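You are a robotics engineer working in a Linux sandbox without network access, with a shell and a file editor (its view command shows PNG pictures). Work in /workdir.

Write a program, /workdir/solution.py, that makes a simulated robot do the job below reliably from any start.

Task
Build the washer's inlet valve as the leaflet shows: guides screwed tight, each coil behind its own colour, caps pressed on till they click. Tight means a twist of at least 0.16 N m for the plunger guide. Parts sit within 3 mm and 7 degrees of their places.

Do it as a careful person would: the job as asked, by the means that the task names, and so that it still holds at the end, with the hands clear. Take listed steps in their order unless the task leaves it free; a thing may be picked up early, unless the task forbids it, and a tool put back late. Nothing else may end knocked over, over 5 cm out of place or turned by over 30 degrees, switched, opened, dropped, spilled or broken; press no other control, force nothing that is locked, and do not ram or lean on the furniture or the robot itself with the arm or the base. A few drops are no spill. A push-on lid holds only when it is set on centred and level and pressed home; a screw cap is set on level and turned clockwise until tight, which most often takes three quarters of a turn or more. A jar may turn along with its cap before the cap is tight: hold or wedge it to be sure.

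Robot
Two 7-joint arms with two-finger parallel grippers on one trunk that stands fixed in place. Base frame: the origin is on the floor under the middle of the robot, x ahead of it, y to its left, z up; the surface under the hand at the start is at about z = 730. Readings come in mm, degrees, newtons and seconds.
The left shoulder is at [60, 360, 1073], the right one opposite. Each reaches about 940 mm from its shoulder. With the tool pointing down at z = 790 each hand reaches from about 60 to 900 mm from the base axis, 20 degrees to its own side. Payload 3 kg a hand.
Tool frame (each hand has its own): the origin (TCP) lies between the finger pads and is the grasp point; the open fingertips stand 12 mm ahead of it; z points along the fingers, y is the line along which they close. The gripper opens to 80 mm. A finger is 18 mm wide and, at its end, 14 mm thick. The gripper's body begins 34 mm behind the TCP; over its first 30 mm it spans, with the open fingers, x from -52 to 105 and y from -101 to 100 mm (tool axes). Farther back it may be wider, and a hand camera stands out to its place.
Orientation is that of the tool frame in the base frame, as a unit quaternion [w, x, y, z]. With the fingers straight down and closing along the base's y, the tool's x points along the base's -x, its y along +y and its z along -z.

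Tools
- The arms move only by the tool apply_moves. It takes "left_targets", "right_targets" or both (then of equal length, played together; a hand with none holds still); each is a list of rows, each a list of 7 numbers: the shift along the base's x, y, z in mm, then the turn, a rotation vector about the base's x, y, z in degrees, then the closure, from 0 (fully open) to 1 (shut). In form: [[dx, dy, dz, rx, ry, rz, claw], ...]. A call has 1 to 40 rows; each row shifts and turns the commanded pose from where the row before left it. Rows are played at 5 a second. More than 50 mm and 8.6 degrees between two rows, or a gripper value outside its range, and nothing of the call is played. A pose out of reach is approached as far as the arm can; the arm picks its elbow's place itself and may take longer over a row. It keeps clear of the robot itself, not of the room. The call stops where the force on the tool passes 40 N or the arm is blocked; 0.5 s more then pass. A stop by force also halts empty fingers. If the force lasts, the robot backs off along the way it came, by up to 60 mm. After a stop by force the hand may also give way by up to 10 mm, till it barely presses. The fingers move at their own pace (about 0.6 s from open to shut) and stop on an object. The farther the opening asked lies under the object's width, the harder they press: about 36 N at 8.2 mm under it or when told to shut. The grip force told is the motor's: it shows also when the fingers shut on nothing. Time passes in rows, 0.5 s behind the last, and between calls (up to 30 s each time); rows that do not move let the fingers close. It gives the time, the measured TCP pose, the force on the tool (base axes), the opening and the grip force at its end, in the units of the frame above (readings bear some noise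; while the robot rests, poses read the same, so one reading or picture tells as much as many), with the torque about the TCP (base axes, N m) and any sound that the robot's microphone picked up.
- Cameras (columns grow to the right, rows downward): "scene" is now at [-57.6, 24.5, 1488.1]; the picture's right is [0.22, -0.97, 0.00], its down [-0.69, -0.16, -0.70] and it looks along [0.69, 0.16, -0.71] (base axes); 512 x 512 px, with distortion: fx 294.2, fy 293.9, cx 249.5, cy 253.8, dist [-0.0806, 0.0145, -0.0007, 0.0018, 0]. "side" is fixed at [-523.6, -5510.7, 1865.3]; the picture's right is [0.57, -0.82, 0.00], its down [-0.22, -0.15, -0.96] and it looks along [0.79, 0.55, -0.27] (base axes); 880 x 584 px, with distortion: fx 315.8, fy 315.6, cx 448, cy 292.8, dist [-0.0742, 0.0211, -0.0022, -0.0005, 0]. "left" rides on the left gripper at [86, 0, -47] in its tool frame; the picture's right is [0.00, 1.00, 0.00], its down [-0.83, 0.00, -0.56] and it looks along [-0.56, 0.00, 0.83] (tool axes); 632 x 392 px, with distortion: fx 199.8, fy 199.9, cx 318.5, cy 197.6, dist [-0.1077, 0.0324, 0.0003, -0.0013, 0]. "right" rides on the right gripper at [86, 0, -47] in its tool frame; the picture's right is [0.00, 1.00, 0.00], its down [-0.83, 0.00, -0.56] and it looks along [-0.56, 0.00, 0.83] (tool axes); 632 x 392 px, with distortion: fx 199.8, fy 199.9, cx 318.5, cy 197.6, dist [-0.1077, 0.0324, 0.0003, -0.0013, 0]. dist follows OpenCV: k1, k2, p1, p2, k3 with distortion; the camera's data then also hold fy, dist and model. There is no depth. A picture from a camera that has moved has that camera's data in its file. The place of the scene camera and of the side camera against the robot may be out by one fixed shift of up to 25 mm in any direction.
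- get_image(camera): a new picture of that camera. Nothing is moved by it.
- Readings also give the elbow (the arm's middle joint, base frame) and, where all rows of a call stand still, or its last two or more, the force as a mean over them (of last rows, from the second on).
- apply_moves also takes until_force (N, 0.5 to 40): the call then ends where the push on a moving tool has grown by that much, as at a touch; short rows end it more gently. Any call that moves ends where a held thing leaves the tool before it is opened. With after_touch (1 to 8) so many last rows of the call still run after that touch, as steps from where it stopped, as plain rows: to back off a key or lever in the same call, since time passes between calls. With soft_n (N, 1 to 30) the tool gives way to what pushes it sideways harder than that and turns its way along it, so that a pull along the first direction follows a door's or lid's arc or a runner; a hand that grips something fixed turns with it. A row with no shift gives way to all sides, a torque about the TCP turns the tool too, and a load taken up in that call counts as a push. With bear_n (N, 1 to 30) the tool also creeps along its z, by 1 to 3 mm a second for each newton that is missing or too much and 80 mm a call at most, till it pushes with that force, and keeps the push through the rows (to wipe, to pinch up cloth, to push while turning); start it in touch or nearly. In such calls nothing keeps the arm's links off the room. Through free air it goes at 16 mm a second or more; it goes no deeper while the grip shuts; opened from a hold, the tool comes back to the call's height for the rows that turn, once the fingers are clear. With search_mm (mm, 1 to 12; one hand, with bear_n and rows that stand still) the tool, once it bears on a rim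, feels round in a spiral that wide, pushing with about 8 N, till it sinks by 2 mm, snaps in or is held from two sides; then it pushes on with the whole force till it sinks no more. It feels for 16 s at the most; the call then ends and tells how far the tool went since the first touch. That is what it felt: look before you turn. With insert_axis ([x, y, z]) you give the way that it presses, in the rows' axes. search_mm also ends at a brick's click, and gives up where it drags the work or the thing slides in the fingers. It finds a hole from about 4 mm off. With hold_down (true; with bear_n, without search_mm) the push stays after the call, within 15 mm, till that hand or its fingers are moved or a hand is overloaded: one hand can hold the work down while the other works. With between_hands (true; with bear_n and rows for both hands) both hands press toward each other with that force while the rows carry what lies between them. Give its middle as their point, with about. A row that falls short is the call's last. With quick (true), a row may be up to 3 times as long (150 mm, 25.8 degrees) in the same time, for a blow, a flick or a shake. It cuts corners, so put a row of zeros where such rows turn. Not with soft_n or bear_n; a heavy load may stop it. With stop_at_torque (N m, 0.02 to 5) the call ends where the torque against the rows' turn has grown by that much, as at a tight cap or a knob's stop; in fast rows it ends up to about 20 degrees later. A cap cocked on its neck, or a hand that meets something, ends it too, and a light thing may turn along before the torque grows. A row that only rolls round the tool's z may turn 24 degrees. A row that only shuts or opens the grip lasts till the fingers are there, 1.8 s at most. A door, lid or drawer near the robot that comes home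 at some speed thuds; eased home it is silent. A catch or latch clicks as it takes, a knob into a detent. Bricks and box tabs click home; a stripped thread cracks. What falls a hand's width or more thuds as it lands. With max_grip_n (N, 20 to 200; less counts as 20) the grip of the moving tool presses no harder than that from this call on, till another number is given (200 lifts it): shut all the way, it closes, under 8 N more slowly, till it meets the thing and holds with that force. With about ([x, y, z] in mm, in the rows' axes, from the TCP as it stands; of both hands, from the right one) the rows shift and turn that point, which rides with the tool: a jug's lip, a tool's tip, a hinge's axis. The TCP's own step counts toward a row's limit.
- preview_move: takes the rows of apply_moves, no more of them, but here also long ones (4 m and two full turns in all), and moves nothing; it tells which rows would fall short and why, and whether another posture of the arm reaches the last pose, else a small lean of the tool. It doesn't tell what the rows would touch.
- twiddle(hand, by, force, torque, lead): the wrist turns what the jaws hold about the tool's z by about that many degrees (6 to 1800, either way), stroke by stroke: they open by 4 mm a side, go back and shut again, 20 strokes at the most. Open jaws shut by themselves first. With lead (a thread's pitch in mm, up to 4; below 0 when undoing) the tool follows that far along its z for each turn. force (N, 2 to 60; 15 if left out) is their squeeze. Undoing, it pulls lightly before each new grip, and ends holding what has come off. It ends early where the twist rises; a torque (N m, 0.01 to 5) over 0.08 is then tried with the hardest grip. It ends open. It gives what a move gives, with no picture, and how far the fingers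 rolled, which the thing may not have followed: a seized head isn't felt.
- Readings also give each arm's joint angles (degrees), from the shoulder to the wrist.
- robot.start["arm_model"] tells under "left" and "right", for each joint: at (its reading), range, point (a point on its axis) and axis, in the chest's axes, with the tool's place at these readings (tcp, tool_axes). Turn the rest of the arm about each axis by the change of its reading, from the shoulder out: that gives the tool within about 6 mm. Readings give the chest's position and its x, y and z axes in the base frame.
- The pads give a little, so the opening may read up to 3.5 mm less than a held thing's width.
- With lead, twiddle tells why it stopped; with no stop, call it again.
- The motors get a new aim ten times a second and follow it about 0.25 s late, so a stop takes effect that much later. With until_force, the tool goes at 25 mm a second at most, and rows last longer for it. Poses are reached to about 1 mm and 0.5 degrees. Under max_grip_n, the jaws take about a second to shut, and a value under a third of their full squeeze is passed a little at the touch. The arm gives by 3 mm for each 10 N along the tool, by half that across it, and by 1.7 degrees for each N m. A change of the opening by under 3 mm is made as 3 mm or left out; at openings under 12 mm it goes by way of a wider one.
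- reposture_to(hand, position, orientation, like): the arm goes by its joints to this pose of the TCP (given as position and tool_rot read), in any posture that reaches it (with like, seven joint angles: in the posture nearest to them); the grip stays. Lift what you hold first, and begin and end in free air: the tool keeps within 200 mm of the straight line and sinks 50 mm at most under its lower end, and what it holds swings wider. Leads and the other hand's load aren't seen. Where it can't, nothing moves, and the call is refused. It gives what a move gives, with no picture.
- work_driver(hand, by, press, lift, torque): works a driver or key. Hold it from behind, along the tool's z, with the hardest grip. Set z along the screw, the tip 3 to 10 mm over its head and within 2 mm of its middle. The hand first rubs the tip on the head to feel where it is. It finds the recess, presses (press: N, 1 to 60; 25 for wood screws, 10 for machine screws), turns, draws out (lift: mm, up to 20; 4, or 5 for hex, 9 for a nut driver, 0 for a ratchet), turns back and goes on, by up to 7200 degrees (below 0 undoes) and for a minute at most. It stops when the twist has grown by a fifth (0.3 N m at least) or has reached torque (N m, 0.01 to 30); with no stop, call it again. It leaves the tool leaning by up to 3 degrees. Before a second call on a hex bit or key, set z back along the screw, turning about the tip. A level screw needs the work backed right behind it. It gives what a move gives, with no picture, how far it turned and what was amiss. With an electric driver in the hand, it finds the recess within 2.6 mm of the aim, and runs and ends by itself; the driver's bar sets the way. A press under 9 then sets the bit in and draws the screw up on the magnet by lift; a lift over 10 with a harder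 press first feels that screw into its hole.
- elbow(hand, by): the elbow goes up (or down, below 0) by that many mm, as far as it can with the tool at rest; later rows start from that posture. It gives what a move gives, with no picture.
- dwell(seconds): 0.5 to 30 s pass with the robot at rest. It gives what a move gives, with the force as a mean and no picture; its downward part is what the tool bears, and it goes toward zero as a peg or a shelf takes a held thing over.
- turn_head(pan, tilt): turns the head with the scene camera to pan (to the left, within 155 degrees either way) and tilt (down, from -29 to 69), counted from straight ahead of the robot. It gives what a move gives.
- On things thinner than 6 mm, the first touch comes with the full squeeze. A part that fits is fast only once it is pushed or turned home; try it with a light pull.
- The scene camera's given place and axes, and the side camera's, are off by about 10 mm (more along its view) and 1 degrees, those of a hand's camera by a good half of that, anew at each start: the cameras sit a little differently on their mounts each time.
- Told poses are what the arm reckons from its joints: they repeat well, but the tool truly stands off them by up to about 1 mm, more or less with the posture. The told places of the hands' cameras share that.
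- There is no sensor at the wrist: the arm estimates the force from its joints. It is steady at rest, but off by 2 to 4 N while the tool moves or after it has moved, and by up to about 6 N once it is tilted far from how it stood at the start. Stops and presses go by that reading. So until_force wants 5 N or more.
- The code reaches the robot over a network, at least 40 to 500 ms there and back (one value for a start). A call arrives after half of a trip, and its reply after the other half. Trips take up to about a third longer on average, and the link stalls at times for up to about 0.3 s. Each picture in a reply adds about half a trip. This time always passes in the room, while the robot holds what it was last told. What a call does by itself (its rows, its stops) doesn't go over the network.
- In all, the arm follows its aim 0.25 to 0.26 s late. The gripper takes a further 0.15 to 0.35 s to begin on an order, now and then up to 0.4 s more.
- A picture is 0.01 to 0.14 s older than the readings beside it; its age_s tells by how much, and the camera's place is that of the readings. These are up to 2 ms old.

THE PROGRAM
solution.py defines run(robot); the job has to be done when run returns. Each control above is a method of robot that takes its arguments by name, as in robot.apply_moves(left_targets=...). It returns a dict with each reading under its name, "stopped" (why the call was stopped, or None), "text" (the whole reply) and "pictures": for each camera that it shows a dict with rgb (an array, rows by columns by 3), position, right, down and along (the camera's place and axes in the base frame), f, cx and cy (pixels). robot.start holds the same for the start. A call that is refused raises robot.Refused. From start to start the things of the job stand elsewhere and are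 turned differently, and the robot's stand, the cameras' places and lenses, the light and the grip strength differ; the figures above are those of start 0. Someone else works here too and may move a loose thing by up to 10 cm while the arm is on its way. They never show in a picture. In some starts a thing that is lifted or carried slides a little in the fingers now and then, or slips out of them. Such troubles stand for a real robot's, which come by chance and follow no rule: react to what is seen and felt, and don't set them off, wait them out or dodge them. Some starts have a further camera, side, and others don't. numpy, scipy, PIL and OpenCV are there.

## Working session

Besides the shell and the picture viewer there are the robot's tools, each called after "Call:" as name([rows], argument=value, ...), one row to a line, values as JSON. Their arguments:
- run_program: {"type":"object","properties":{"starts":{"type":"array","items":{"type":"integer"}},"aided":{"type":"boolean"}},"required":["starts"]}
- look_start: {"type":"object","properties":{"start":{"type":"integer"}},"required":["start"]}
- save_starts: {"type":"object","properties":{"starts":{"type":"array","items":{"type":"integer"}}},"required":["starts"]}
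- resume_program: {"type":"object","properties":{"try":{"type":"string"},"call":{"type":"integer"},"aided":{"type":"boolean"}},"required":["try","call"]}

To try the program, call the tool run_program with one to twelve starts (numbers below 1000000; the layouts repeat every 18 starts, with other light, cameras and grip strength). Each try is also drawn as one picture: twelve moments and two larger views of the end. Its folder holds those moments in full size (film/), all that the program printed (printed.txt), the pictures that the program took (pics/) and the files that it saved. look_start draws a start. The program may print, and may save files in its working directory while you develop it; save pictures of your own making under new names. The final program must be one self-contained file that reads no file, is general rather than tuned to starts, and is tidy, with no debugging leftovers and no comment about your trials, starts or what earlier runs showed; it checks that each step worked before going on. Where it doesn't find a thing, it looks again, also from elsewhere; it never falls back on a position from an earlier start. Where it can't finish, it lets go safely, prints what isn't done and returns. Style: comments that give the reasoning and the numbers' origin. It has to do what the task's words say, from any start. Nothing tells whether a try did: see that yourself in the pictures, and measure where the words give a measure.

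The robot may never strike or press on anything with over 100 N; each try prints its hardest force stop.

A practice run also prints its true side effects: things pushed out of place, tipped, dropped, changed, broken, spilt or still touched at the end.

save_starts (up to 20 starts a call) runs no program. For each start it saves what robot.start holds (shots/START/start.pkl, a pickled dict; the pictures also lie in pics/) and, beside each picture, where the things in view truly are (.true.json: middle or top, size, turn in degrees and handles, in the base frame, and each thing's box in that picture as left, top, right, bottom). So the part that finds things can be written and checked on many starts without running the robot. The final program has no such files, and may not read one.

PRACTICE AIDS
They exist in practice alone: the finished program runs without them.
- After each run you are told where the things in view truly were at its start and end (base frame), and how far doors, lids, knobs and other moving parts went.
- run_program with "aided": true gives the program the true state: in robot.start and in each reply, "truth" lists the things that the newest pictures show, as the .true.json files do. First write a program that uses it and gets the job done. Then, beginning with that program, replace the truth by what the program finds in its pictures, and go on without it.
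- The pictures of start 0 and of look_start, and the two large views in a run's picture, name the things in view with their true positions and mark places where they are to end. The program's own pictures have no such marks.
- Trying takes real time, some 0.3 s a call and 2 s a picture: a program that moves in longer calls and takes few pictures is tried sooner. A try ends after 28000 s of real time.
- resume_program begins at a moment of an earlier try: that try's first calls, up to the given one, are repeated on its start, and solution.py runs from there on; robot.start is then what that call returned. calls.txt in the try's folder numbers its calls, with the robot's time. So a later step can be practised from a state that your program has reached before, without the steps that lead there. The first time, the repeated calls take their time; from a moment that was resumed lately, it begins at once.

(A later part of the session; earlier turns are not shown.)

Call:
resume_program(try="036_start216", call=465)

```text
start 216: the program ran to its end; ended at 1086 s after 11 calls; force stops 0; side effects: valve coil red is still touched; valve cap1 is still touched; picture: runs/042_start216/film.png
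truly, at the start (base frame, mm): diaphragm middle [579.0, 151.0, 751.0], turned -98.0 degrees; plunger middle [809.0, 179.0, 758.0], turned 85.0 degrees; red coil middle [733.0, -135.0, 753.0], turned -90.0 degrees; diaphragm middle [822.0, 235.0, 751.0], turned -23.0 degrees; plunger middle [618.0, 49.0, 758.0], turned -148.0 degrees; blue coil middle [585.0, -33.0, 753.0], turned -135.0 degrees; diaphragm middle [808.0, 368.0, 751.0], turned -174.0 degrees; plunger middle [667.0, 480.0, 735.0], turned -1.0 degrees; yellow coil middle [738.0, -50.0, 753.0], turned -90.0 degrees; inlet filter middle [507.0, 96.0, 762.0], turned -33.0 degrees; plunger guide middle [749.0, 288.0, 760.0], turned 79.0 degrees; coil cap middle [645.0, -30.0, 746.0], turned -90.0 degrees; plunger guide middle [755.0, 380.0, 771.0], turned -90.0 degrees; coil cap middle [645.0, -92.0, 746.0], turned -90.0 degrees; plunger guide middle [659.0, 399.0, 760.0], turned -178.0 degrees; coil cap middle [645.0, -154.0, 746.0], turned -90.0 degrees
truly, at the end (base frame, mm): diaphragm middle [741.0, 131.0, 781.0], turned -98.0 degrees; plunger middle [741.0, 194.0, 799.0], turned 86.0 degrees; red coil middle [745.0, 195.0, 810.0], turned -92.0 degrees; diaphragm middle [741.0, 194.0, 781.0], turned -24.0 degrees; plunger middle [740.0, 131.0, 799.0], turned -152.0 degrees; blue coil middle [744.0, 130.0, 810.0], turned -89.0 degrees; diaphragm middle [740.0, 67.0, 781.0], turned 170.0 degrees; plunger middle [741.0, 67.0, 799.0], turned -116.0 degrees; yellow coil middle [743.0, 67.0, 810.0], turned -92.0 degrees; inlet filter middle [507.0, 96.0, 762.0], turned -34.0 degrees; plunger guide middle [741.0, 131.0, 801.0], turned -53.0 degrees; coil cap middle [741.0, 195.0, 830.0], turned -75.0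 degrees; plunger guide middle [741.0, 195.0, 801.0], turned -90.0 degrees; coil cap middle [560.0, -102.0, 746.0], turned -88.0 degrees; plunger guide middle [741.0, 67.0, 801.0], turned -112.0 degrees; coil cap middle [645.0, -154.0, 746.0], turned -90.0 degrees
[741.4, 195.0, 839.0] 23.1 40.3 [1.2, 0.3, 0.3] [0.24, 0.11, -0.05]
2 [741.7, 194.9, 838.5] [-0.2, -1.7, 3.6] 23.1 []
4 [742.0, 195.1, 838.3] [1.1, -1.8, 7.3] 23.1 []
6 [742.0, 195.0, 838.3] [-0.2, -0.6, 9.3] 23.1 []
8 [742.1, 195.0, 838.2] [-1.4, -1.4, 12.5] 23.1 []
10 [742.1, 195.0, 838.2] [-4.2, 0.5, 16.6] 23.1 []
12 [742.2, 195.0, 838.1] [-5.2, -0.4, 20.0] 23.1 []
14 [742.2, 195.0, 838.0] [-7.0, 0.1, 23.5] 23.1 []
16 [741.9, 195.1, 837.1] [-7.3, 2.5, 25.5] 23.1 ['heard: snap']
18 [742.3, 195.0, 836.1] [-8.3, 3.1, 28.1] 23.1 []
20 [742.5, 195.0, 835.7] [-9.8, 2.2, 31.6] 23.1 []
22 [742.5, 195.0, 835.6] [-11.7, 2.5, 35.2] 23.1 []
```

```bash
cd /workdir && ls && cat mk.sh && wc -l src/*.py && cat src/h_job.py
```

```text
__pycache__
ba0.py
ba1.py
body.py
dev
devlib.py
dv.py
geo.py
lib.py
mk.sh
pics
pr.sh
rec.py
runs
sheet.py
shots
solution.py
src
start0
tmp
#!/bin/bash
cd /workdir
if [ "$1" = final ]; then cat src/*.py > solution.py; else cat src/*.py dev/hooks.py > solution.py; fi
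python3 -m py_compile solution.py && wc -l solution.py
  190 src/a_geometry.py
  188 src/b_hand.py
  179 src/c_view.py
  155 src/d_bench.py
   94 src/e_parts.py
  188 src/f_search.py
  293 src/g_plan.py
  509 src/h_job.py
 1796 total


# -- The job ---------------------------------------------------------------------------------------

class Step:
    """One of the leaflet's steps, in the valve's frame.

    The heights are those of the part's foot: at home, where the hand takes it, where its seat
    guides it so that it may be let go, and where it meets the seat's rim or stem.
    """

    def __init__(self, kind, x, y, home, set_on, guided, mouth):
        self.kind, self.home = kind, Thing(kind, (x, y, home + kind.height / 2))
        self.spot = np.array([x, y, set_on])
        self.slack, self.entry = guided - set_on, mouth - set_on
        # How far it may stand over its home until it is made fast; the filter is a snug fit.
        self.proud = (guided if kind is FILTER else set_on) - home
        self.name = f"{kind.name} at the " + (
            "inlet" if x else next(colour for colour in SEATS if SEATS[colour] == y) + " seat")
        self.done, self.failures, self.snaps, self.presses = False, 0, 0, 0


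# A guide sinks by 6 mm in three turns.
THREAD, PITCH = 6.0, 2.0


def leaflet_steps():
    """The leaflet's order. The heights follow from the sizes of the parts and their seats."""
    seats = SEATS.values()
    return ([Step(DIAPHRAGM, 0, y, 30, 30, 34, 38) for y in seats]
            + [Step(PLUNGER, 0, y, 41, 41, 46.5, 52) for y in seats]
            + [Step(GUIDE, 0, y, 30, 30 + THREAD, 44, 77) for y in seats]
            + [Step(COILS[colour], 0, y, 57, 57, 84, 92) for colour, y in SEATS.items()]
            + [Step(CAP, 0, y, 83.5, 84.5, 88.3, 92) for y in seats]
            + [Step(FILTER, INLET, 0, 14, 19, 33, 42)])


# Ways to picture a hand's half of the table: its turn, the eye's height, and the rows and columns
# that it looks at. The later ones see behind things and farther out.
SWEEPS = [(0, 235, (-230, -100, 30), (90, 290)),
          (-80, 190, (-240, -80, 80), (30, 230, 430)),
          (80, 190, (-200, -40, 120), (0, 250, 500))]

# Turns of the hand against its arm's line, for near pictures; a coil's terminals need all three.
BOTH_SIDES, ALL_ROUND = (-45, 45), (-60, 55, 170)


class Job:
    def __init__(self, robot):
        self.robot, self.steps = robot, leaflet_steps()
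        self.hands = [Hand(robot, "left"), Hand(robot, "right")]
        self.room, self.grip, self.troubles = None, None, (Failed, robot.Refused)

    # Looking

    def set_up(self):
        """Finds the valve and calibrates the cameras on it; gives the pictures taken."""
        views = [View(hand, self.robot.start["pictures"][hand.side]) for hand in self.hands]
        valve = spot_valve(views, BOARD_HEIGHT)
        # The hands start high over everything; moving along x keeps them apart.
        for hand, x in itertools.product(self.hands, (450, 300, 700)):
            if not valve:
                hand.go(hand.drawn_in(np.r_[x, hand.pose[1:]]))
                valve = spot_valve([hand.look()], BOARD_HEIGHT)
        if not valve:
            raise Failed("the valve body isn't in sight")
        self.room, views, middle = Room(valve, self.hands), [], valve.at([-25, 0, BLOCK])
        for hand in self.hands:
            for aside, hand.opening in ((-60, 55), (60, 30)):
                views.append(self.room.look_at(hand, middle, hand.bearing(middle) + aside, 70, 175))
            views += self.sweep(hand, *SWEEPS[0])
        self.room = Room(calibrate(valve, self.hands, views), self.hands)
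        return views

    def sweep(self, hand, yaw, height, rows, columns):
        hand.opening = 80
        points = [self.room.board.at([x, hand.sign * y, 0])
                  for i, y in enumerate(columns) for x in rows[::(-1) ** i]]
        return [self.room.look_at(hand, point, hand.sign * yaw, 0.4 * height, height)
                for point in points]

    def locate_valve(self, views, solids=()):
        """The valve stands loose on the board, and work on it shifts it by some millimetres."""
        room = self.room
        views = sorted(views, key=lambda view: np.linalg.norm(view.eye - room.valve.origin))[:4]
        valve = room.valve.shifted((room.board.origin - room.valve.origin) * UP)
        solids = room.solids() + list(solids)
        solids = solids[len(BOARD.solids) + len(VALVE.solids):]
        seen, score = measure(valve, views, solids, (2, 2, 1, 0, 0, 1), (8, 8, 0), (0, 0, 5))
        if score < 0.45 and (valve := spot_valve(views, valve.origin[2])):
            seen, score = measure(valve, views, [], (2, 2, 1, 0, 0, 1), (12, 12, 0), (0, 0, 5))
        if score < 0.4:
            raise Failed("the valve body isn't where it was")
        room.valve = seen

    def search(self, views):
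        """Finds the loose parts in the pictures; tells whether it is sure of all."""
        room = self.room
        cells = room.on_ground(room.board.at(grid((-268, 280, 3), (-590, 590, 3), 0)))
        wanted = [step.kind for step in self.steps if step not in room.fitted]
        room.loose = find_parts(wanted, cells, views, room)
        sure = [part for part in room.loose if part.score * 0.7 ** room.tries(part) > 0.33]
        return len(sure) == len(wanted)

    def survey(self, views=None):
        """Looks over the table, and again from other sides while a part is missing or in doubt."""
        room, checked = self.room, []
        for sweep in SWEEPS:
            if not views or sweep is not SWEEPS[0]:
                views = (views or []) + [v for hand in self.hands for v in self.sweep(hand, *sweep)]
            if sweep is SWEEPS[0]:
                self.locate_valve(views)
                room.leaflet = find_leaflet(room.board, views)
            for _ in range(3):
                sure = self.search(views)
                doubted = [part.origin for part in room.loose if part.score < 0.37 and all(
                    np.linalg.norm(part.origin - point) > 25 for point in checked)]
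                if not doubted:
                    break
                checked += doubted
                views += [view for point in doubted for view in room.look_round(point, BOTH_SIDES)]
            if sure:
                break

    def replace(self, old, *new):
        self.room.loose = [part for part in self.room.loose if part is not old] + list(new)

    def inspect(self, part):
        """Finds a part anew from near by: a lying one may roll, and a coil has to face one way."""
        room = self.room
        coil = part.kind in COILS.values()
        views = room.look_round(part.origin, ALL_ROUND if coil else BOTH_SIDES)
        cells = room.on_ground(part.origin + grid((-48, 48, 3), (-48, 48, 3), 0))
        others, solids = [other for other in room.loose if other is not part], room.solids(part)
        found = find_parts([part.kind], cells, views, room, others)
        if not found:
            room.tried.append(part)
            raise Failed(f"the {part.kind.name} isn't where it was")
        seen = fit(found[0], views, solids, STANDING if found[0].tilt < 8 else LYING)
        if coil and seen.tilt < 8:
            seen = turned_to_terminals(seen, views, solids)
        self.replace(part, seen)
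        return seen

    def gauge(self, step, views):
        """How far the step's part stands over its place, or None if it isn't seen there.

        Edges alone won't do: an empty inlet has the filter's rim, and a guide's tube the cap's.
        """
        room = self.room
        home, = room.valve.bears([step.home])
        solids = room.solids(step)
        seen, score = measure(home.shifted(step.proud / 2 * UP), views, solids,
                              (0.4, 0.4, 2, 1.5, 1.5, 0), (0, 0, step.proud / 2 + 3))
        side = seen.at(coat(step.kind, range(0, 360, 15)))
        paint = np.hstack([Evidence(view, room).paint(view.pixels(side), step.kind.paint)[
            view.shows(side, solids + seen.solids)] for view in views])
        off = seen.origin - home.origin
        if (not len(paint) or score * painted(paint.mean()) < 0.26 or np.hypot(*off[:2]) > 2
                or seen.tilt > 5 or off[2] > step.proud + 2.5):
            return None
        return off[2]

    def confirm(self, step, views):
        """Checks a part on the valve in these pictures; in doubt, in near ones from two sides."""
        room = self.room
        self.locate_valve(views)
        height = self.gauge(step, views)
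        if height is None:
            views = room.look_round(room.valve.at(step.home.origin), BOTH_SIDES, 60)
            self.locate_valve(views)
            height = self.gauge(step, views)
        if height is None:
            room.fitted.pop(step, None)
            step.done = False
            raise Failed(f"the {step.name} isn't in its place")
        room.fitted[step] = step.home.shifted(min(max(height, 0), step.proud) * UP)
        return height

    def review(self, steps):
        """Sees which of these steps' parts are on the valve; a guide hides what is under it."""
        room = self.room
        views = room.look_round(room.valve.at(BLOCK * UP), ALL_ROUND, 70, 130)
        for step in reversed(steps):
            hid = step.kind in (DIAPHRAGM, PLUNGER) and any(
                over.kind is GUIDE and over.spot[1] == step.spot[1] for over in room.fitted)
            if not hid:
                with contextlib.suppress(Failed):
                    self.confirm(step, views)

    # Handling

    def take(self, part, grip):
        """Takes a part. The jaws centre it along their line; across that, a side view has to."""
        hand, room, name = grip.hand, self.room, part.kind.name
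        hand.opening = min(grip.span + grip.play, 80)
        aside = grip.pose[3] + (90 if grip.pose[3] < hand.bearing(part.origin) else -90)
        views = [room.look_at(hand, part.origin, aside, 75, 95)]
        room.travel(hand, raised(grip.pose, 42))
        views.append(hand.look())
        seen, _ = measure(grip.part, views, room.solids(part), (1, 1, 1, 0, 0, 0), (4, 4, 0))
        if match(seen, views[1:], room.solids(part)) < 0.25:
            raise Failed(f"the {name} isn't where it was")
        shift = (seen.origin - grip.part.origin) * [1, 1, 0]
        grip.pose[:3] += shift
        grip.part = grip.part.shifted(shift)
        hand.ease_to(raised(grip.pose, 26))
        if not hand.feel_to(grip.pose):
            raise Failed(f"the fingers met something beside the {name}")
        grip.take_at(hand.pose)
        hand.jaws(0, max_grip_n=200)
        if not grip.holds():
            raise Failed(f"the jaws didn't close on the {name}")
        self.replace(part)
        room.tried.remove(part)
        self.grip = grip

    def check_hold(self, grip, view):
        """Allows for a part that has slid down in the fingers by more than the 1.5 mm scatter."""
        part = grip.held.moved(view.position, view.axes)
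        seen, score = measure(part, [view], [], (0, 0, 2, 0, 0, 0), (0, 0, 10))
        if not grip.holds() or score < 0.25:
            raise Failed(f"the {part.kind.name} has slipped")
        if seen.origin[2] < part.origin[2] - 1.5:
            grip.held = grip.held.shifted((seen.origin - part.origin) @ view.axes)

    def let_go(self, rise):
        grip, self.grip = self.grip, None
        grip.hand.jaws(grip.width + grip.play)
        grip.hand.go(raised(grip.hand.pose, rise))

    def set_down(self, place):
        """Sets the held part on the board, by touch."""
        grip, hand, (spot, tilt, _) = self.grip, self.grip.hand, place
        end = grip.pose_for(*place)
        self.room.travel(hand, raised(end, 24), grip.held)
        hand.ease_to(raised(end, 12))
        hand.feel_to(raised(end, -1), 1.2, 6)
        down = grip.held.moved(hand.position, hand.axes)
        self.let_go(45)
        tilt, axes = (90, down.axes) if abs(tilt) == 90 else (0, turn(z=down.yaw))
        self.room.loose.append(Thing(down.kind, spot + down.kind.rest_height(tilt) * UP, axes))

    def shift(self, part):
        """Stands a part up in the open, or at least lays it there.

        Near the board, the hand may not be able to turn it all the way; from half the angle at
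        which it would topple, it drops onto its foot by itself.
        """
        planner, spots = Planner(self.room, part), list(self.room.free_spots(part))
        toppling = np.degrees(np.arctan2(part.kind.cylinders[0, 0], part.kind.height / 2))
        for tilt in (0, toppling / 4, toppling / 2, 90):
            if move := planner.move(spots, {-tilt, tilt}):
                self.take(part, move[0])
                return self.set_down(move[1])
        raise Failed(f"the {part.kind.name} is out of reach")

    def fetch(self, step):
        """Takes a part for the step, in a grip that can set it in; gives the yaw for that."""
        room, spot = self.room, self.room.valve.at(step.spot)
        facing = room.valve.yaw if step.kind in COILS.values() else None
        for shifts in range(5):
            parts = [part for part in room.loose if part.kind is step.kind]
            if not parts:
                raise Failed(f"no {step.kind.name} is in sight")
            part = min(parts, key=lambda part: (room.tries(part), part.tilt >= 8,
                                                np.linalg.norm(part.origin - spot)))
            if shifts or part.tilt >= 8 or facing is not None:
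                part = self.inspect(part)
            room.tried.append(part)
            if part.tilt < 8 and (move := Planner(room, part).move([spot], facing=facing, lean=20)):
                grip, (_, _, yaw) = move
                self.take(part, grip)
                return yaw
            self.shift(part)
        raise Failed(f"the {step.kind.name} can't be brought to its place")

    def mount(self, step):
        """Sets a part in or on its seat, and sees that it is there."""
        room = self.room
        yaw = self.fetch(step) - room.valve.yaw
        grip, hand = self.grip, self.grip.hand

        def end():
            return grip.pose_for(room.valve.at(step.spot), 0, room.valve.yaw + yaw)

        def stuck():
            return hand.pose[2] - end()[2] > step.slack

        step.snaps = self.snaps()
        room.travel(hand, raised(end(), step.entry + 18), grip.held)
        view = hand.look()
        self.check_hold(grip, view)
        self.locate_valve([view], grip.held.moved(hand.position, hand.axes).solids)
        hand.ease_to(raised(end(), step.entry + 4))
        # A firm touch on the rim would tip the part in the fingers.
        hand.feel_to(end(), 1.2, 6)
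        if stuck():
            hand.feel_round()
        if hand.pose[2] > end()[2] + 1 and not stuck():
            hand.feel_to(np.r_[hand.pose[:2], end()[2:]], 1.2, 12)
        if stuck():
            raise Failed(f"the {step.name} didn't go in")
        self.let_go(step.entry + 25)
        room.fitted[step] = step.home.shifted(step.proud * UP)
        self.confirm(step, [hand.look()])

    # Fastening

    def proud(self, step):
        return self.room.fitted[step].origin[2] - step.home.origin[2]

    def straddle(self, step, hand, pose, opening, depth):
        """Comes down around a part on the valve, the last stretch by touch."""
        hand.opening = opening
        self.room.travel(hand, raised(pose, depth + 14))
        hand.ease_to(raised(pose, depth))
        if not hand.feel_to(pose):
            raise Failed(f"the fingers met something beside the {step.name}")

    def spin(self, step, angle):
        """Runs a guide down by its tube, which slips in the lightest grip once the seal is met."""
        radius, _, top = GUIDE.cylinders[1]
        point = self.room.valve.at(step.home.origin + (top - 7) * UP)
        hand, run = self.room.stroke(point, 2 * radius + 10, 240)

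        def poses():
            # The hand follows the thread down and leans on it with 0.5 mm, under 2 N.
            turns = [(angle - 40 - (run[0][3] - pose[3])) / 360 for pose in run]
            return [raised(pose, np.clip(PITCH * left, 0, THREAD) - 0.5)
                    for pose, left in zip(run, turns)]

        self.straddle(step, hand, poses()[0], 2 * radius + 10, 20)
        while True:
            run = run[:int(angle // 8) + 2]
            hand.jaws(0, max_grip_n=20)
            if abs(hand.gap - 2 * radius) > 3:
                raise Failed(f"the jaws didn't close on the {step.name}")
            if hand.play(poses())["stopped"]:
                raise Failed(f"the hand was stopped at the {step.name}")
            hand.jaws(2 * radius + 10)
            angle -= run[0][3] - run[-1][3]
            if angle < 8:
                break
            hand.go(poses()[0])
        hand.go(raised(hand.pose, 30))
        return self.confirm(step, [hand.look()])

    def tighten(self, step):
        """Turns a guide by its nut, and tells whether the twist rose to 0.22 N m.

        The reading wanders by up to 0.1 N m, and the seal takes about 13 degrees to squeeze. So
        22 more follow; the nut slips in the lightest grip at 0.4 N m, which spares the thread.
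        """
        radius, _, top = GUIDE.cylinders[0]
        point = self.room.valve.at(step.home.origin + (top + 7) * UP)
        hand, run = self.room.stroke(point, 2 * radius + 8, 64)
        self.straddle(step, hand, run[0], 2 * radius + 8, 16)
        hand.jaws(0, max_grip_n=20)
        way = between(run[0], run[-1], turn_step=2)
        tight = abs(hand.gap - 2 * radius) < 3 and "torque" in str(
            hand.play(way[:-11], stop_at_torque=0.22)["stopped"])
        if tight:
            hand.play([pose for pose in way if pose[3] < hand.pose[3]][:11])
        hand.jaws(2 * radius + 8)
        hand.go(raised(hand.pose, 50))
        return self.confirm(step, [hand.look()]) < 2.5 and tight

    def screw(self, step):
        """Runs a guide down, with 40 degrees to spare, and tightens it."""
        height = self.proud(step)
        # A guide that has just been set on needs its whole thread; a picture is less exact.
        angle = 360 * (THREAD if height > THREAD - 1.5 else height) / PITCH + 40
        for _ in range(4):
            height = self.spin(step, angle)
            if height < 2 and self.tighten(step):
                return
            angle = 360 * np.clip(height, 0, THREAD) / PITCH + 120
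        raise Failed(f"the {step.name} doesn't get tight")

    def face(self, step):
        """Turns a coil on its guide if it has turned in the fingers.

        Its terminals are seen to 2 degrees, so 3 leave a margin to the 7 that the task allows.
        """
        room, (radius, _, top) = self.room, step.kind.cylinders[0]
        for _ in range(6):
            # The terminals are thin plates, which show best from obliquely behind the valve.
            views = room.look_round(room.valve.at(step.home.origin), (-45, 90, 120, 180), 60)
            self.confirm(step, views)
            (coil,), solids = room.valve.bears([step.home]), room.solids(step)
            coil = fit(coil, views, solids, (0.4, 0.4, 2, 0, 0, 0))
            off = wrap(turned_to_terminals(coil, views, solids).yaw - room.valve.yaw)
            if abs(off) < 3.5:
                return
            # Only the coil's top 7 mm are taken, above the terminals.
            point = coil.at((top + TIP - 7) * UP)
            hand, run = room.stroke(point, 2 * radius + 10, int(abs(off)) + 8)
            start = run[0 if off > 0 else -1]
            self.straddle(step, hand, start, 2 * radius + 10, 16)
            hand.jaws(0, max_grip_n=20)
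            hand.go(np.r_[start[:3], np.clip(start[3] - off, run[-1][3], run[0][3]), start[4]])
            hand.jaws(2 * radius + 10)
            hand.go(raised(hand.pose, 40))
        raise Failed(f"the {step.name} doesn't face the right way")

    def snaps(self):
        return sum(hand.snaps for hand in self.hands)

    def press(self, step):
        """Presses a cap or the filter home with the shut fingertips; push fits take up to 25 N."""
        top = self.room.valve.at(step.home.origin + step.kind.height / 2 * UP)
        proud = self.proud(step)
        hand, (pose,) = self.room.stroke(top + (TIP + proud + 5) * UP, 0, 0)
        # Of a leaning hand, the tips' lower edge goes over the middle.
        pose[:3] = top - tool_axes(pose) @ [-9 * np.sign(pose[4]), 0, TIP]
        hand.opening = 0
        self.room.travel(hand, raised(pose, proud + 18))
        hand.ease_to(raised(pose, proud + 4))
        step.presses += 1
        # The arm gives 3 mm for each 10 N, so the aim lies well below the place. A cap tells that
        # it is home by its click, the filter by its depth.
        for force in (28, 35) if step.kind is CAP else (15, 28):
            hand.play(between(hand.pose, raised(pose, -18), 1)[:40], until_force=force)
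            home = self.snaps() > step.snaps if step.kind is CAP else hand.pose[2] < pose[2] + 1
            if home:
                break
        hand.go(raised(hand.pose, 12))
        hand.opening = 40
        hand.go(raised(hand.pose, 25))
        if self.confirm(step, [hand.look()]) > 2 or not home:
            raise Failed(f"the {step.name} didn't go home")

    # The whole

    def free_hands(self):
        """Sets a held part down in the open, or else where it was, and lifts the hands clear."""
        grip = self.grip
        if grip and grip.holds():
            with contextlib.suppress(*self.troubles):
                planner = Planner(self.room, grip.part)
                if place := planner.way_down(grip, list(self.room.free_spots(grip.part))):
                    self.set_down(place)
        if self.grip and grip.holds():
            self.room.travel(grip.hand, raised(grip.pose, 25), grip.held)
            grip.hand.feel_to(grip.pose, 1.2, 6)
        self.grip = None
        for hand in self.hands:
            if not hand.resting():
                hand.jaws(hand.opening or hand.gap + 10)
                hand.go(raised(hand.pose, 50))

    def perform(self, step):
        for hand in self.hands:
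            if hand.crooked():
                self.room.park(hand)
        if step not in self.room.fitted:
            self.mount(step)
        if step.kind is GUIDE:
            self.screw(step)
        if step.kind in COILS.values():
            self.face(step)
        if step.kind in (CAP, FILTER):
            self.press(step)
        step.done = True

    def pending(self):
        """The first step that is open. Nothing rests on a cap, so one that won't click is left."""
        return next((step for step in self.steps if not step.done
                     and (step.presses < 3 or step not in self.room.fitted)), None)

    def work(self):
        """Goes through the steps; after any failure, it takes stock of the valve and the table."""
        views, shaken = self.set_up(), False
        self.survey(views)
        while (step := self.pending()) and step.failures < 7:
            try:
                if shaken:
                    self.free_hands()
                    self.review([s for s in self.steps if s is step or s in self.room.fitted])
                    self.survey()
                else:
                    self.perform(step)
                    if not self.pending():
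                        self.review(self.steps)
                shaken = False
            except self.troubles as trouble:
                print(f"{step.name}: {trouble}")
                step.failures += 1
                shaken = True

    def withdraw(self):
        """Lets go of what is held, and takes both hands away from the work."""
        if self.room:
            self.free_hands()
            for hand in self.hands:
                self.room.park(hand)


def run(robot):
    job = Job(robot)
    for stage in job.work, job.withdraw:
        try:
            stage()
        except Exception as trouble:
            # Whatever ends the work, the hands must still let go, and what is open must be told.
            print(f"Stopped: {trouble}")
    left = [step.name for step in job.steps if not step.done]
    print("Not done: " + ", ".join(left) if left else "The valve is built.")
```

```bash
cd /workdir && cat src/a_geometry.py src/b_hand.py
```

```text
"""Builds the washer's inlet valve: diaphragms, plungers, guides, coils, caps, then the filter.

Things are modelled as boxes and cylinders, and found by laying their outlines on the edges in the
hand cameras' pictures, which gives their places to about a millimetre. The last millimetres of
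every approach are made by touch. Each step is checked by sight, twist or sound; after a failure,
the valve and the table are looked over again. Lengths are in mm and angles in degrees.
"""
import contextlib
import functools
import itertools

import cv2
import numpy as np
from scipy.ndimage import median_filter
from scipy.spatial.transform import Rotation

# -- Geometry --------------------------------------------------------------------------------------

UP = np.array([0.0, 0.0, 1.0])
FINGERS_DOWN = np.diag([-1.0, 1.0, -1.0])


def turn(x=0.0, y=0.0, z=0.0):
    """Matrix of a rotation vector in degrees."""
    return cv2.Rodrigues(np.radians([x, y, z]))[0]


def grid(*ranges):
    """All points of a grid; each range is one value or (first, last, step)."""
    lines = [np.arange(r[0], r[1] + r[2] / 2, r[2]) if np.ndim(r) else [r] for r in ranges]
    return np.stack(np.meshgrid(*lines, indexing="ij"), -1).reshape(-1, len(ranges)).astype(float)


def unit(v):
    return v / (np.linalg.norm(v, axis=-1, keepdims=True) + 1e-12)


def wrap(angle):
    return (angle + 180.0) % 360.0 - 180.0


def heading(v):
    return float(np.degrees(np.arctan2(v[1], v[0])))


def axes_along(axis):
    """Axes whose z is the given one, reached from upright by the shortest turn."""
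    tip = np.degrees(np.arccos(np.clip(axis[2], -1, 1)))
    return turn(*(tip * turn(z=heading(axis))[:, 1]))


class Solid:
    """A box (three half sizes) or a cylinder along its z (radius, half height)."""

    def __init__(self, centre, half, axes=np.eye(3)):
        self.centre, self.half, self.axes = np.array(centre, float), np.array(half, float), axes

    def moved(self, origin, axes):
        return Solid(origin + axes @ self.centre, self.half, axes @ self.axes)

    def grown(self, by):
        return Solid(self.centre, self.half + by, self.axes)

    def distance(self, points):
        """Distance of points from the surface, below 0 inside."""
        p = np.abs((points - self.centre) @ self.axes)
        if len(self.half) == 2:
            p = np.stack([np.hypot(p[..., 0], p[..., 1]), p[..., 2]], -1)
        p = p - self.half
        return np.linalg.norm(np.maximum(p, 0), axis=-1) + np.minimum(p.max(-1), 0)

    def points(self, step):
        """Points all over the surface."""
        def span(half):
            return np.linspace(-half, half, int(2 * half / step) + 2)
        if len(self.half) == 3:
            p = np.stack(np.meshgrid(*map(span, self.half)), -1).reshape(-1, 3)
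            p = p[np.isclose(np.abs(p), self.half).any(1)]
        else:
            p = np.vstack([ring(self.half[0], z, step)[:, :3] for z in span(self.half[1])])
        return self.centre + p @ self.axes.T

    def hides(self, points, eye, shrink=0.3):
        """Whether the sight lines pass through it; shrunk, so that its own outline stays seen."""
        p, d = (points - self.centre) @ self.axes, (eye - points) @ self.axes + 1e-9
        half = self.half - shrink
        flat = slice(0, 3) if len(half) == 3 else slice(-1, None)
        a, b = (-half[flat] - p[:, flat]) / d[:, flat], (half[flat] - p[:, flat]) / d[:, flat]
        first = np.maximum(np.minimum(a, b).max(1), 0)
        last = np.minimum(np.maximum(a, b).min(1), 1)
        if len(half) == 3:
            return first < last
        p, d = p[:, :2], d[:, :2]
        nearest = np.clip(-(p * d).sum(1) / (d * d).sum(1), first, last)
        return (first < last) & (np.linalg.norm(p + nearest[:, None] * d, axis=1) < half[0])


def box(x0, x1, y0, y1, z0, z1):
    low, high = np.array([x0, y0, z0], float), np.array([x1, y1, z1], float)
    return Solid((low + high) / 2, np.abs(high - low) / 2)


def cylinder(radius, z0, z1, x=0.0, y=0.0):
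    return Solid((x, y, (z0 + z1) / 2), (radius, (z1 - z0) / 2))


def hidden(points, eye, solids):
    covered = np.zeros(len(points), bool)
    for solid in solids:
        covered |= solid.hides(points, eye)
    return covered


def clear(points, solids):
    """Whether no point lies inside a solid."""
    low, high = points.min(0), points.max(0)
    for solid in solids:
        size = np.linalg.norm(solid.half)
        if np.linalg.norm(np.clip(solid.centre, low, high) - solid.centre) < size:
            if solid.distance(points).min() < 0:
                return False
    return True


# An outline is an array of rows: a point on an edge, then the edge's direction there.

def line(a, b, step):
    a, b = np.array(a, float), np.array(b, float)
    n = max(2, int(np.linalg.norm(b - a) / step))
    share = (np.arange(n) + 0.8) / (n + 0.6)
    return np.c_[a + share[:, None] * (b - a), np.tile(unit(b - a), (n, 1))]


def ring(radius, z, step, x=0.0, y=0.0):
    t = np.linspace(0, 2 * np.pi, max(10, int(2 * np.pi * radius / step)), endpoint=False)
    c, s = np.cos(t), np.sin(t)
    return np.c_[x + radius * c, y + radius * s, z + 0 * t, -s, c, 0 * t]


def rectangle(x0, x1, y0, y1, z, step):
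    corners = [(x0, y0, z), (x1, y0, z), (x1, y1, z), (x0, y1, z)]
    return np.vstack([line(corners[i - 1], corners[i], step) for i in range(4)])


def placed(outline, origin, axes):
    return np.c_[origin + outline[:, :3] @ axes.T, outline[:, 3:] @ axes.T]


class Shape:
    """The solids of a thing, and those of its edges that show well in pictures."""

    def __init__(self, name, solids, edges):
        self.name, self.solids, self.edges = name, solids, np.vstack(edges)

    def outline(self, eye):
        return self.edges[~hidden(self.edges[:, :3], eye, self.solids)]


class Thing:
    """A shape at a place. A part's z runs from foot to top, a coil's x toward its terminals."""

    def __init__(self, kind, origin, axes=np.eye(3)):
        self.kind, self.origin, self.axes = kind, np.array(origin, float), axes
        self.axis, self.yaw = axes[:, 2], heading(axes[:, 0])
        self.tilt = float(np.degrees(np.arccos(np.clip(self.axis[2], -1, 1))))

    def solids(self):
        return self.bears(self.kind.solids)

    def at(self, points):
        """Points of its own frame, told in the outer one."""
        return self.origin + np.asarray(points) @ self.axes.T

    def bears(self, items):
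        """Solids or things of its own frame, told in the outer one."""
        return [item.moved(self.origin, self.axes) for item in items]

    def moved(self, origin, axes):
        return Thing(self.kind, origin + axes @ self.origin, axes @ self.axes)

    def shifted(self, shift, spin=np.eye(3)):
        return Thing(self.kind, self.origin + shift, spin @ self.axes)

    def outline(self, eye):
        return placed(self.kind.outline((eye - self.origin) @ self.axes), self.origin, self.axes)


def solids_of(things):
    return [solid for thing in things for solid in thing.solids]


# -- The arms --------------------------------------------------------------------------------------

class Failed(Exception):
    """A step didn't work; the caller may look again and try once more."""


# A pose is [x, y, z, yaw, pitch]. The jaws always close along a level line, so that they keep an
# upright part upright. At yaw 0 the camera is on the robot's side; pitch above 0 raises it.

def tool_axes(pose):
    return turn(z=pose[3]) @ turn(y=pose[4]) @ FINGERS_DOWN


def raised(pose, by):
    return pose + [0, 0, by, 0, 0]


def between(a, b, step=40.0, turn_step=7.8):
    """Poses from a (left out) to b, within a row's limits of 50 mm and 8.6 degrees."""
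    d = np.subtract(b, a)
    n = int(np.ceil(max(np.linalg.norm(d[:3]) / step, np.hypot(*d[3:]) / turn_step, 1e-6)))
    return [a + d * (i + 1) / n for i in range(n)]


class Hand:
    """One arm with its gripper and camera."""

    # From arm_model: the wrist lies 207 mm behind the TCP and 88 mm aside, and upper arm plus
    # forearm stretch to 719 mm.
    WRIST_BEHIND, WRIST_ASIDE, STRETCH = 207.0, 88.0, 712.0
    # The joints at the place of rest with the elbow up, the same for both arms.
    UPRIGHT = [-20, 10, -2, 125, 1, 45, -23]

    def __init__(self, robot, side):
        self.robot, self.side = robot, side
        self.sign = 1 if side == "left" else -1
        arm = robot.start["arm_model"][side]
        self.shoulder = np.add(robot.start["chest position"], arm["point"][0])
        self.roll_range = np.sort(self.sign * np.array(arm["range"][6]))
        # The camera in the tool frame, as the task gives it; calibration corrects both.
        self.eye = np.array([86.0, 0.0, -47.0])
        self.eye_axes = np.array([[0, -0.827, -0.562], [1, 0, 0], [0, -0.562, 0.827]])
        self.opening, self.snaps = 80.0, 0
        # Over the table, and out of the other arm's way, which wouldn't avoid this one's camera.
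        self.rest = np.array([560.0, self.sign * 570, 950, 0, 0])
        self.read(robot.start)
        self.aim = self.position, self.axes

    def read(self, reply):
        self.reply = reply
        self.snaps += any(sound in reply["text"] for sound in ("heard: snap", "heard: click"))
        self.position = np.array(reply[self.side + "_position"], float)
        w, x, y, z = reply[self.side + "_tool_rot"]
        self.axes = Rotation.from_quat([x, y, z, w]).as_matrix()
        self.gap = reply[self.side + "_finger_gap"]
        self.joints = reply[self.side + "_joint angles"]
        # The last joint tells which of the equal yaws, 360 degrees apart, the wrist is wound to.
        wound = self.bearing(self.position) + self.sign * self.joints[6]
        yaw = wound + wrap(heading(self.axes[:, 1]) - 90 - wound)
        fingers = turn(z=-yaw) @ self.axes[:, 2]
        self.pose = np.r_[self.position, yaw, np.degrees(np.arctan2(-fingers[0], -fingers[2]))]

    def bearing(self, point):
        return heading(point[:2] - self.shoulder[:2])

    def stretch(self, pose):
        """Distance from the shoulder to the wrist, with the wrist set off toward the shoulder."""
        fingers = tool_axes(pose)[:, 2]
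        arm = pose[:3] - self.WRIST_BEHIND * fingers - self.shoulder
        along = arm @ fingers
        return np.hypot(along, np.linalg.norm(arm - along * fingers) - self.WRIST_ASIDE)

    def may_turn(self, point, yaw):
        """25 degrees of the last joint are left for the elbow's drift."""
        return self.roll_range[0] + 25 < yaw - self.bearing(point) < self.roll_range[1] - 25

    def may_reach(self, pose, slack=0.0):
        """A quick estimate, to spare most questions to the robot."""
        return self.may_turn(pose, pose[3]) and self.stretch(pose) < self.STRETCH - slack

    def reaches(self, *stops):
        """Asks the robot whether the arm can follow through these poses."""
        poses = [self.pose]
        for stop in stops:
            poses += between(poses[-1], stop, 150, 45)
        return "fall short" not in self.robot.preview_move(**self.rows(poses[1:])[0])["text"]

    def drawn_in(self, pose):
        """The pose, moved toward the shoulder until the arm is no longer stretched."""
        pose = np.array(pose, float)
        while self.stretch(pose) > self.STRETCH - 15:
            pose[:2] += 5 * unit(self.shoulder[:2] - pose[:2])
        return pose

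    def rows(self, poses):
        """Rows from the aim through the poses, and the aim that they leave.

        The robot rounds each shift to 0.1 mm; rounding here keeps that from adding up.
        """
        (position, axes), rows = self.aim, []
        for pose in poses:
            shift = np.round(pose[:3] - position, 1)
            spin = Rotation.from_matrix(tool_axes(pose) @ axes.T).as_rotvec(degrees=True).round(2)
            rows.append([*map(float, np.r_[shift, spin]), 1 - self.opening / 80])
            position, axes = position + shift, turn(*spin) @ axes
        return {self.side + "_targets": rows}, (position, axes)

    def play(self, poses, **options):
        """Rows add to the last aim; a stop or the end of reach resets that to the reading."""
        rows, aim = self.rows(poses)
        self.read(self.robot.apply_moves(**rows, **options))
        lost = self.reply["stopped"] or "out of reach" in self.reply["text"]
        self.aim = (self.position, self.axes) if lost else aim
        return self.reply

    def stay(self, count, **options):
        rows = {self.side + "_targets": [[0.0] * 6 + [1 - self.opening / 80]] * count}
        self.read(self.robot.apply_moves(**rows, **options))
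        if self.reply["stopped"]:
            self.aim = self.position, self.axes

    def miss(self, pose):
        """How far the tool is from a pose; a degree counts as a millimetre."""
        return np.linalg.norm(self.pose - pose)

    def resting(self):
        return self.miss(self.rest) < 20

    def crooked(self):
        """Whether the upper arm has rolled so far that the elbow stands out sideways."""
        return abs(self.joints[2]) > 50

    def go(self, *stops):
        """Moves through the given poses in free air, in calls of 40 rows."""
        poses = [self.pose]
        for stop in stops:
            poses += between(poses[-1], stop)
        poses.append(poses[-1])
        for i in range(1, len(poses), 40):
            if self.play(poses[i:i + 40])["stopped"]:
                raise Failed(f"the {self.side} hand was stopped on its way")

    def ease_to(self, pose):
        """A slow move through free air before fine work. It ends on the aim, so it renews that."""
        if self.miss(pose) > 60 or not self.feel_to(pose, slack=6):
            raise Failed(f"the {self.side} hand didn't arrive")
        self.aim = self.position, self.axes

    def feel_to(self, pose, step=4.0, force=10, slack=1.5):
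        """Moves slowly and tells whether it got there without meeting anything.

        The force reading jumps by some newtons as the arm moves, so only two stops at one place
        are a touch. A stop takes effect 0.25 s late, which short steps make gentle.
        """
        for attempt in range(5):
            last, way = self.pose, between(self.pose, pose, step, 3)[:39]
            stopped = self.play(way + way[-1:], until_force=force)["stopped"]
            through = not stopped and self.miss(way[-1]) < 6
            touched = attempt > 0 and self.miss(last) < 1
            if through or touched or self.miss(pose) < 1:
                break
        return self.miss(pose) < slack

    def straighten(self):
        """Brings the elbow back up, at rest; it drifts aside as the hand passes the trunk."""
        self.read(self.robot.reposture_to(hand=self.side, position=list(map(float, self.rest[:3])),
                                          orientation=[0, 0, 1, 0], like=self.UPRIGHT))
        self.aim = self.position, self.axes

    def feel_round(self):
        """Feels for the hole under a held part.

        The push lasts after the call, with the aim 0.4 mm a newton deeper than the tool. It is
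        taken back, or the hand would spring down when it opens.
        """
        self.stay(5, bear_n=8, search_mm=4, insert_axis=[0, 0, -1])
        self.aim = self.position - 0.4 * max(self.reply[self.side + "_force"][2], 0) * UP, self.axes
        self.play([self.pose] * 2)

    def jaws(self, opening, **options):
        """Three still rows give the fingers the time that they need."""
        self.opening = float(np.clip(opening, 0, 80))
        self.stay(3, **options)

    def look(self):
        return View(self, self.robot.get_image(camera=self.side)["pictures"][self.side])
```

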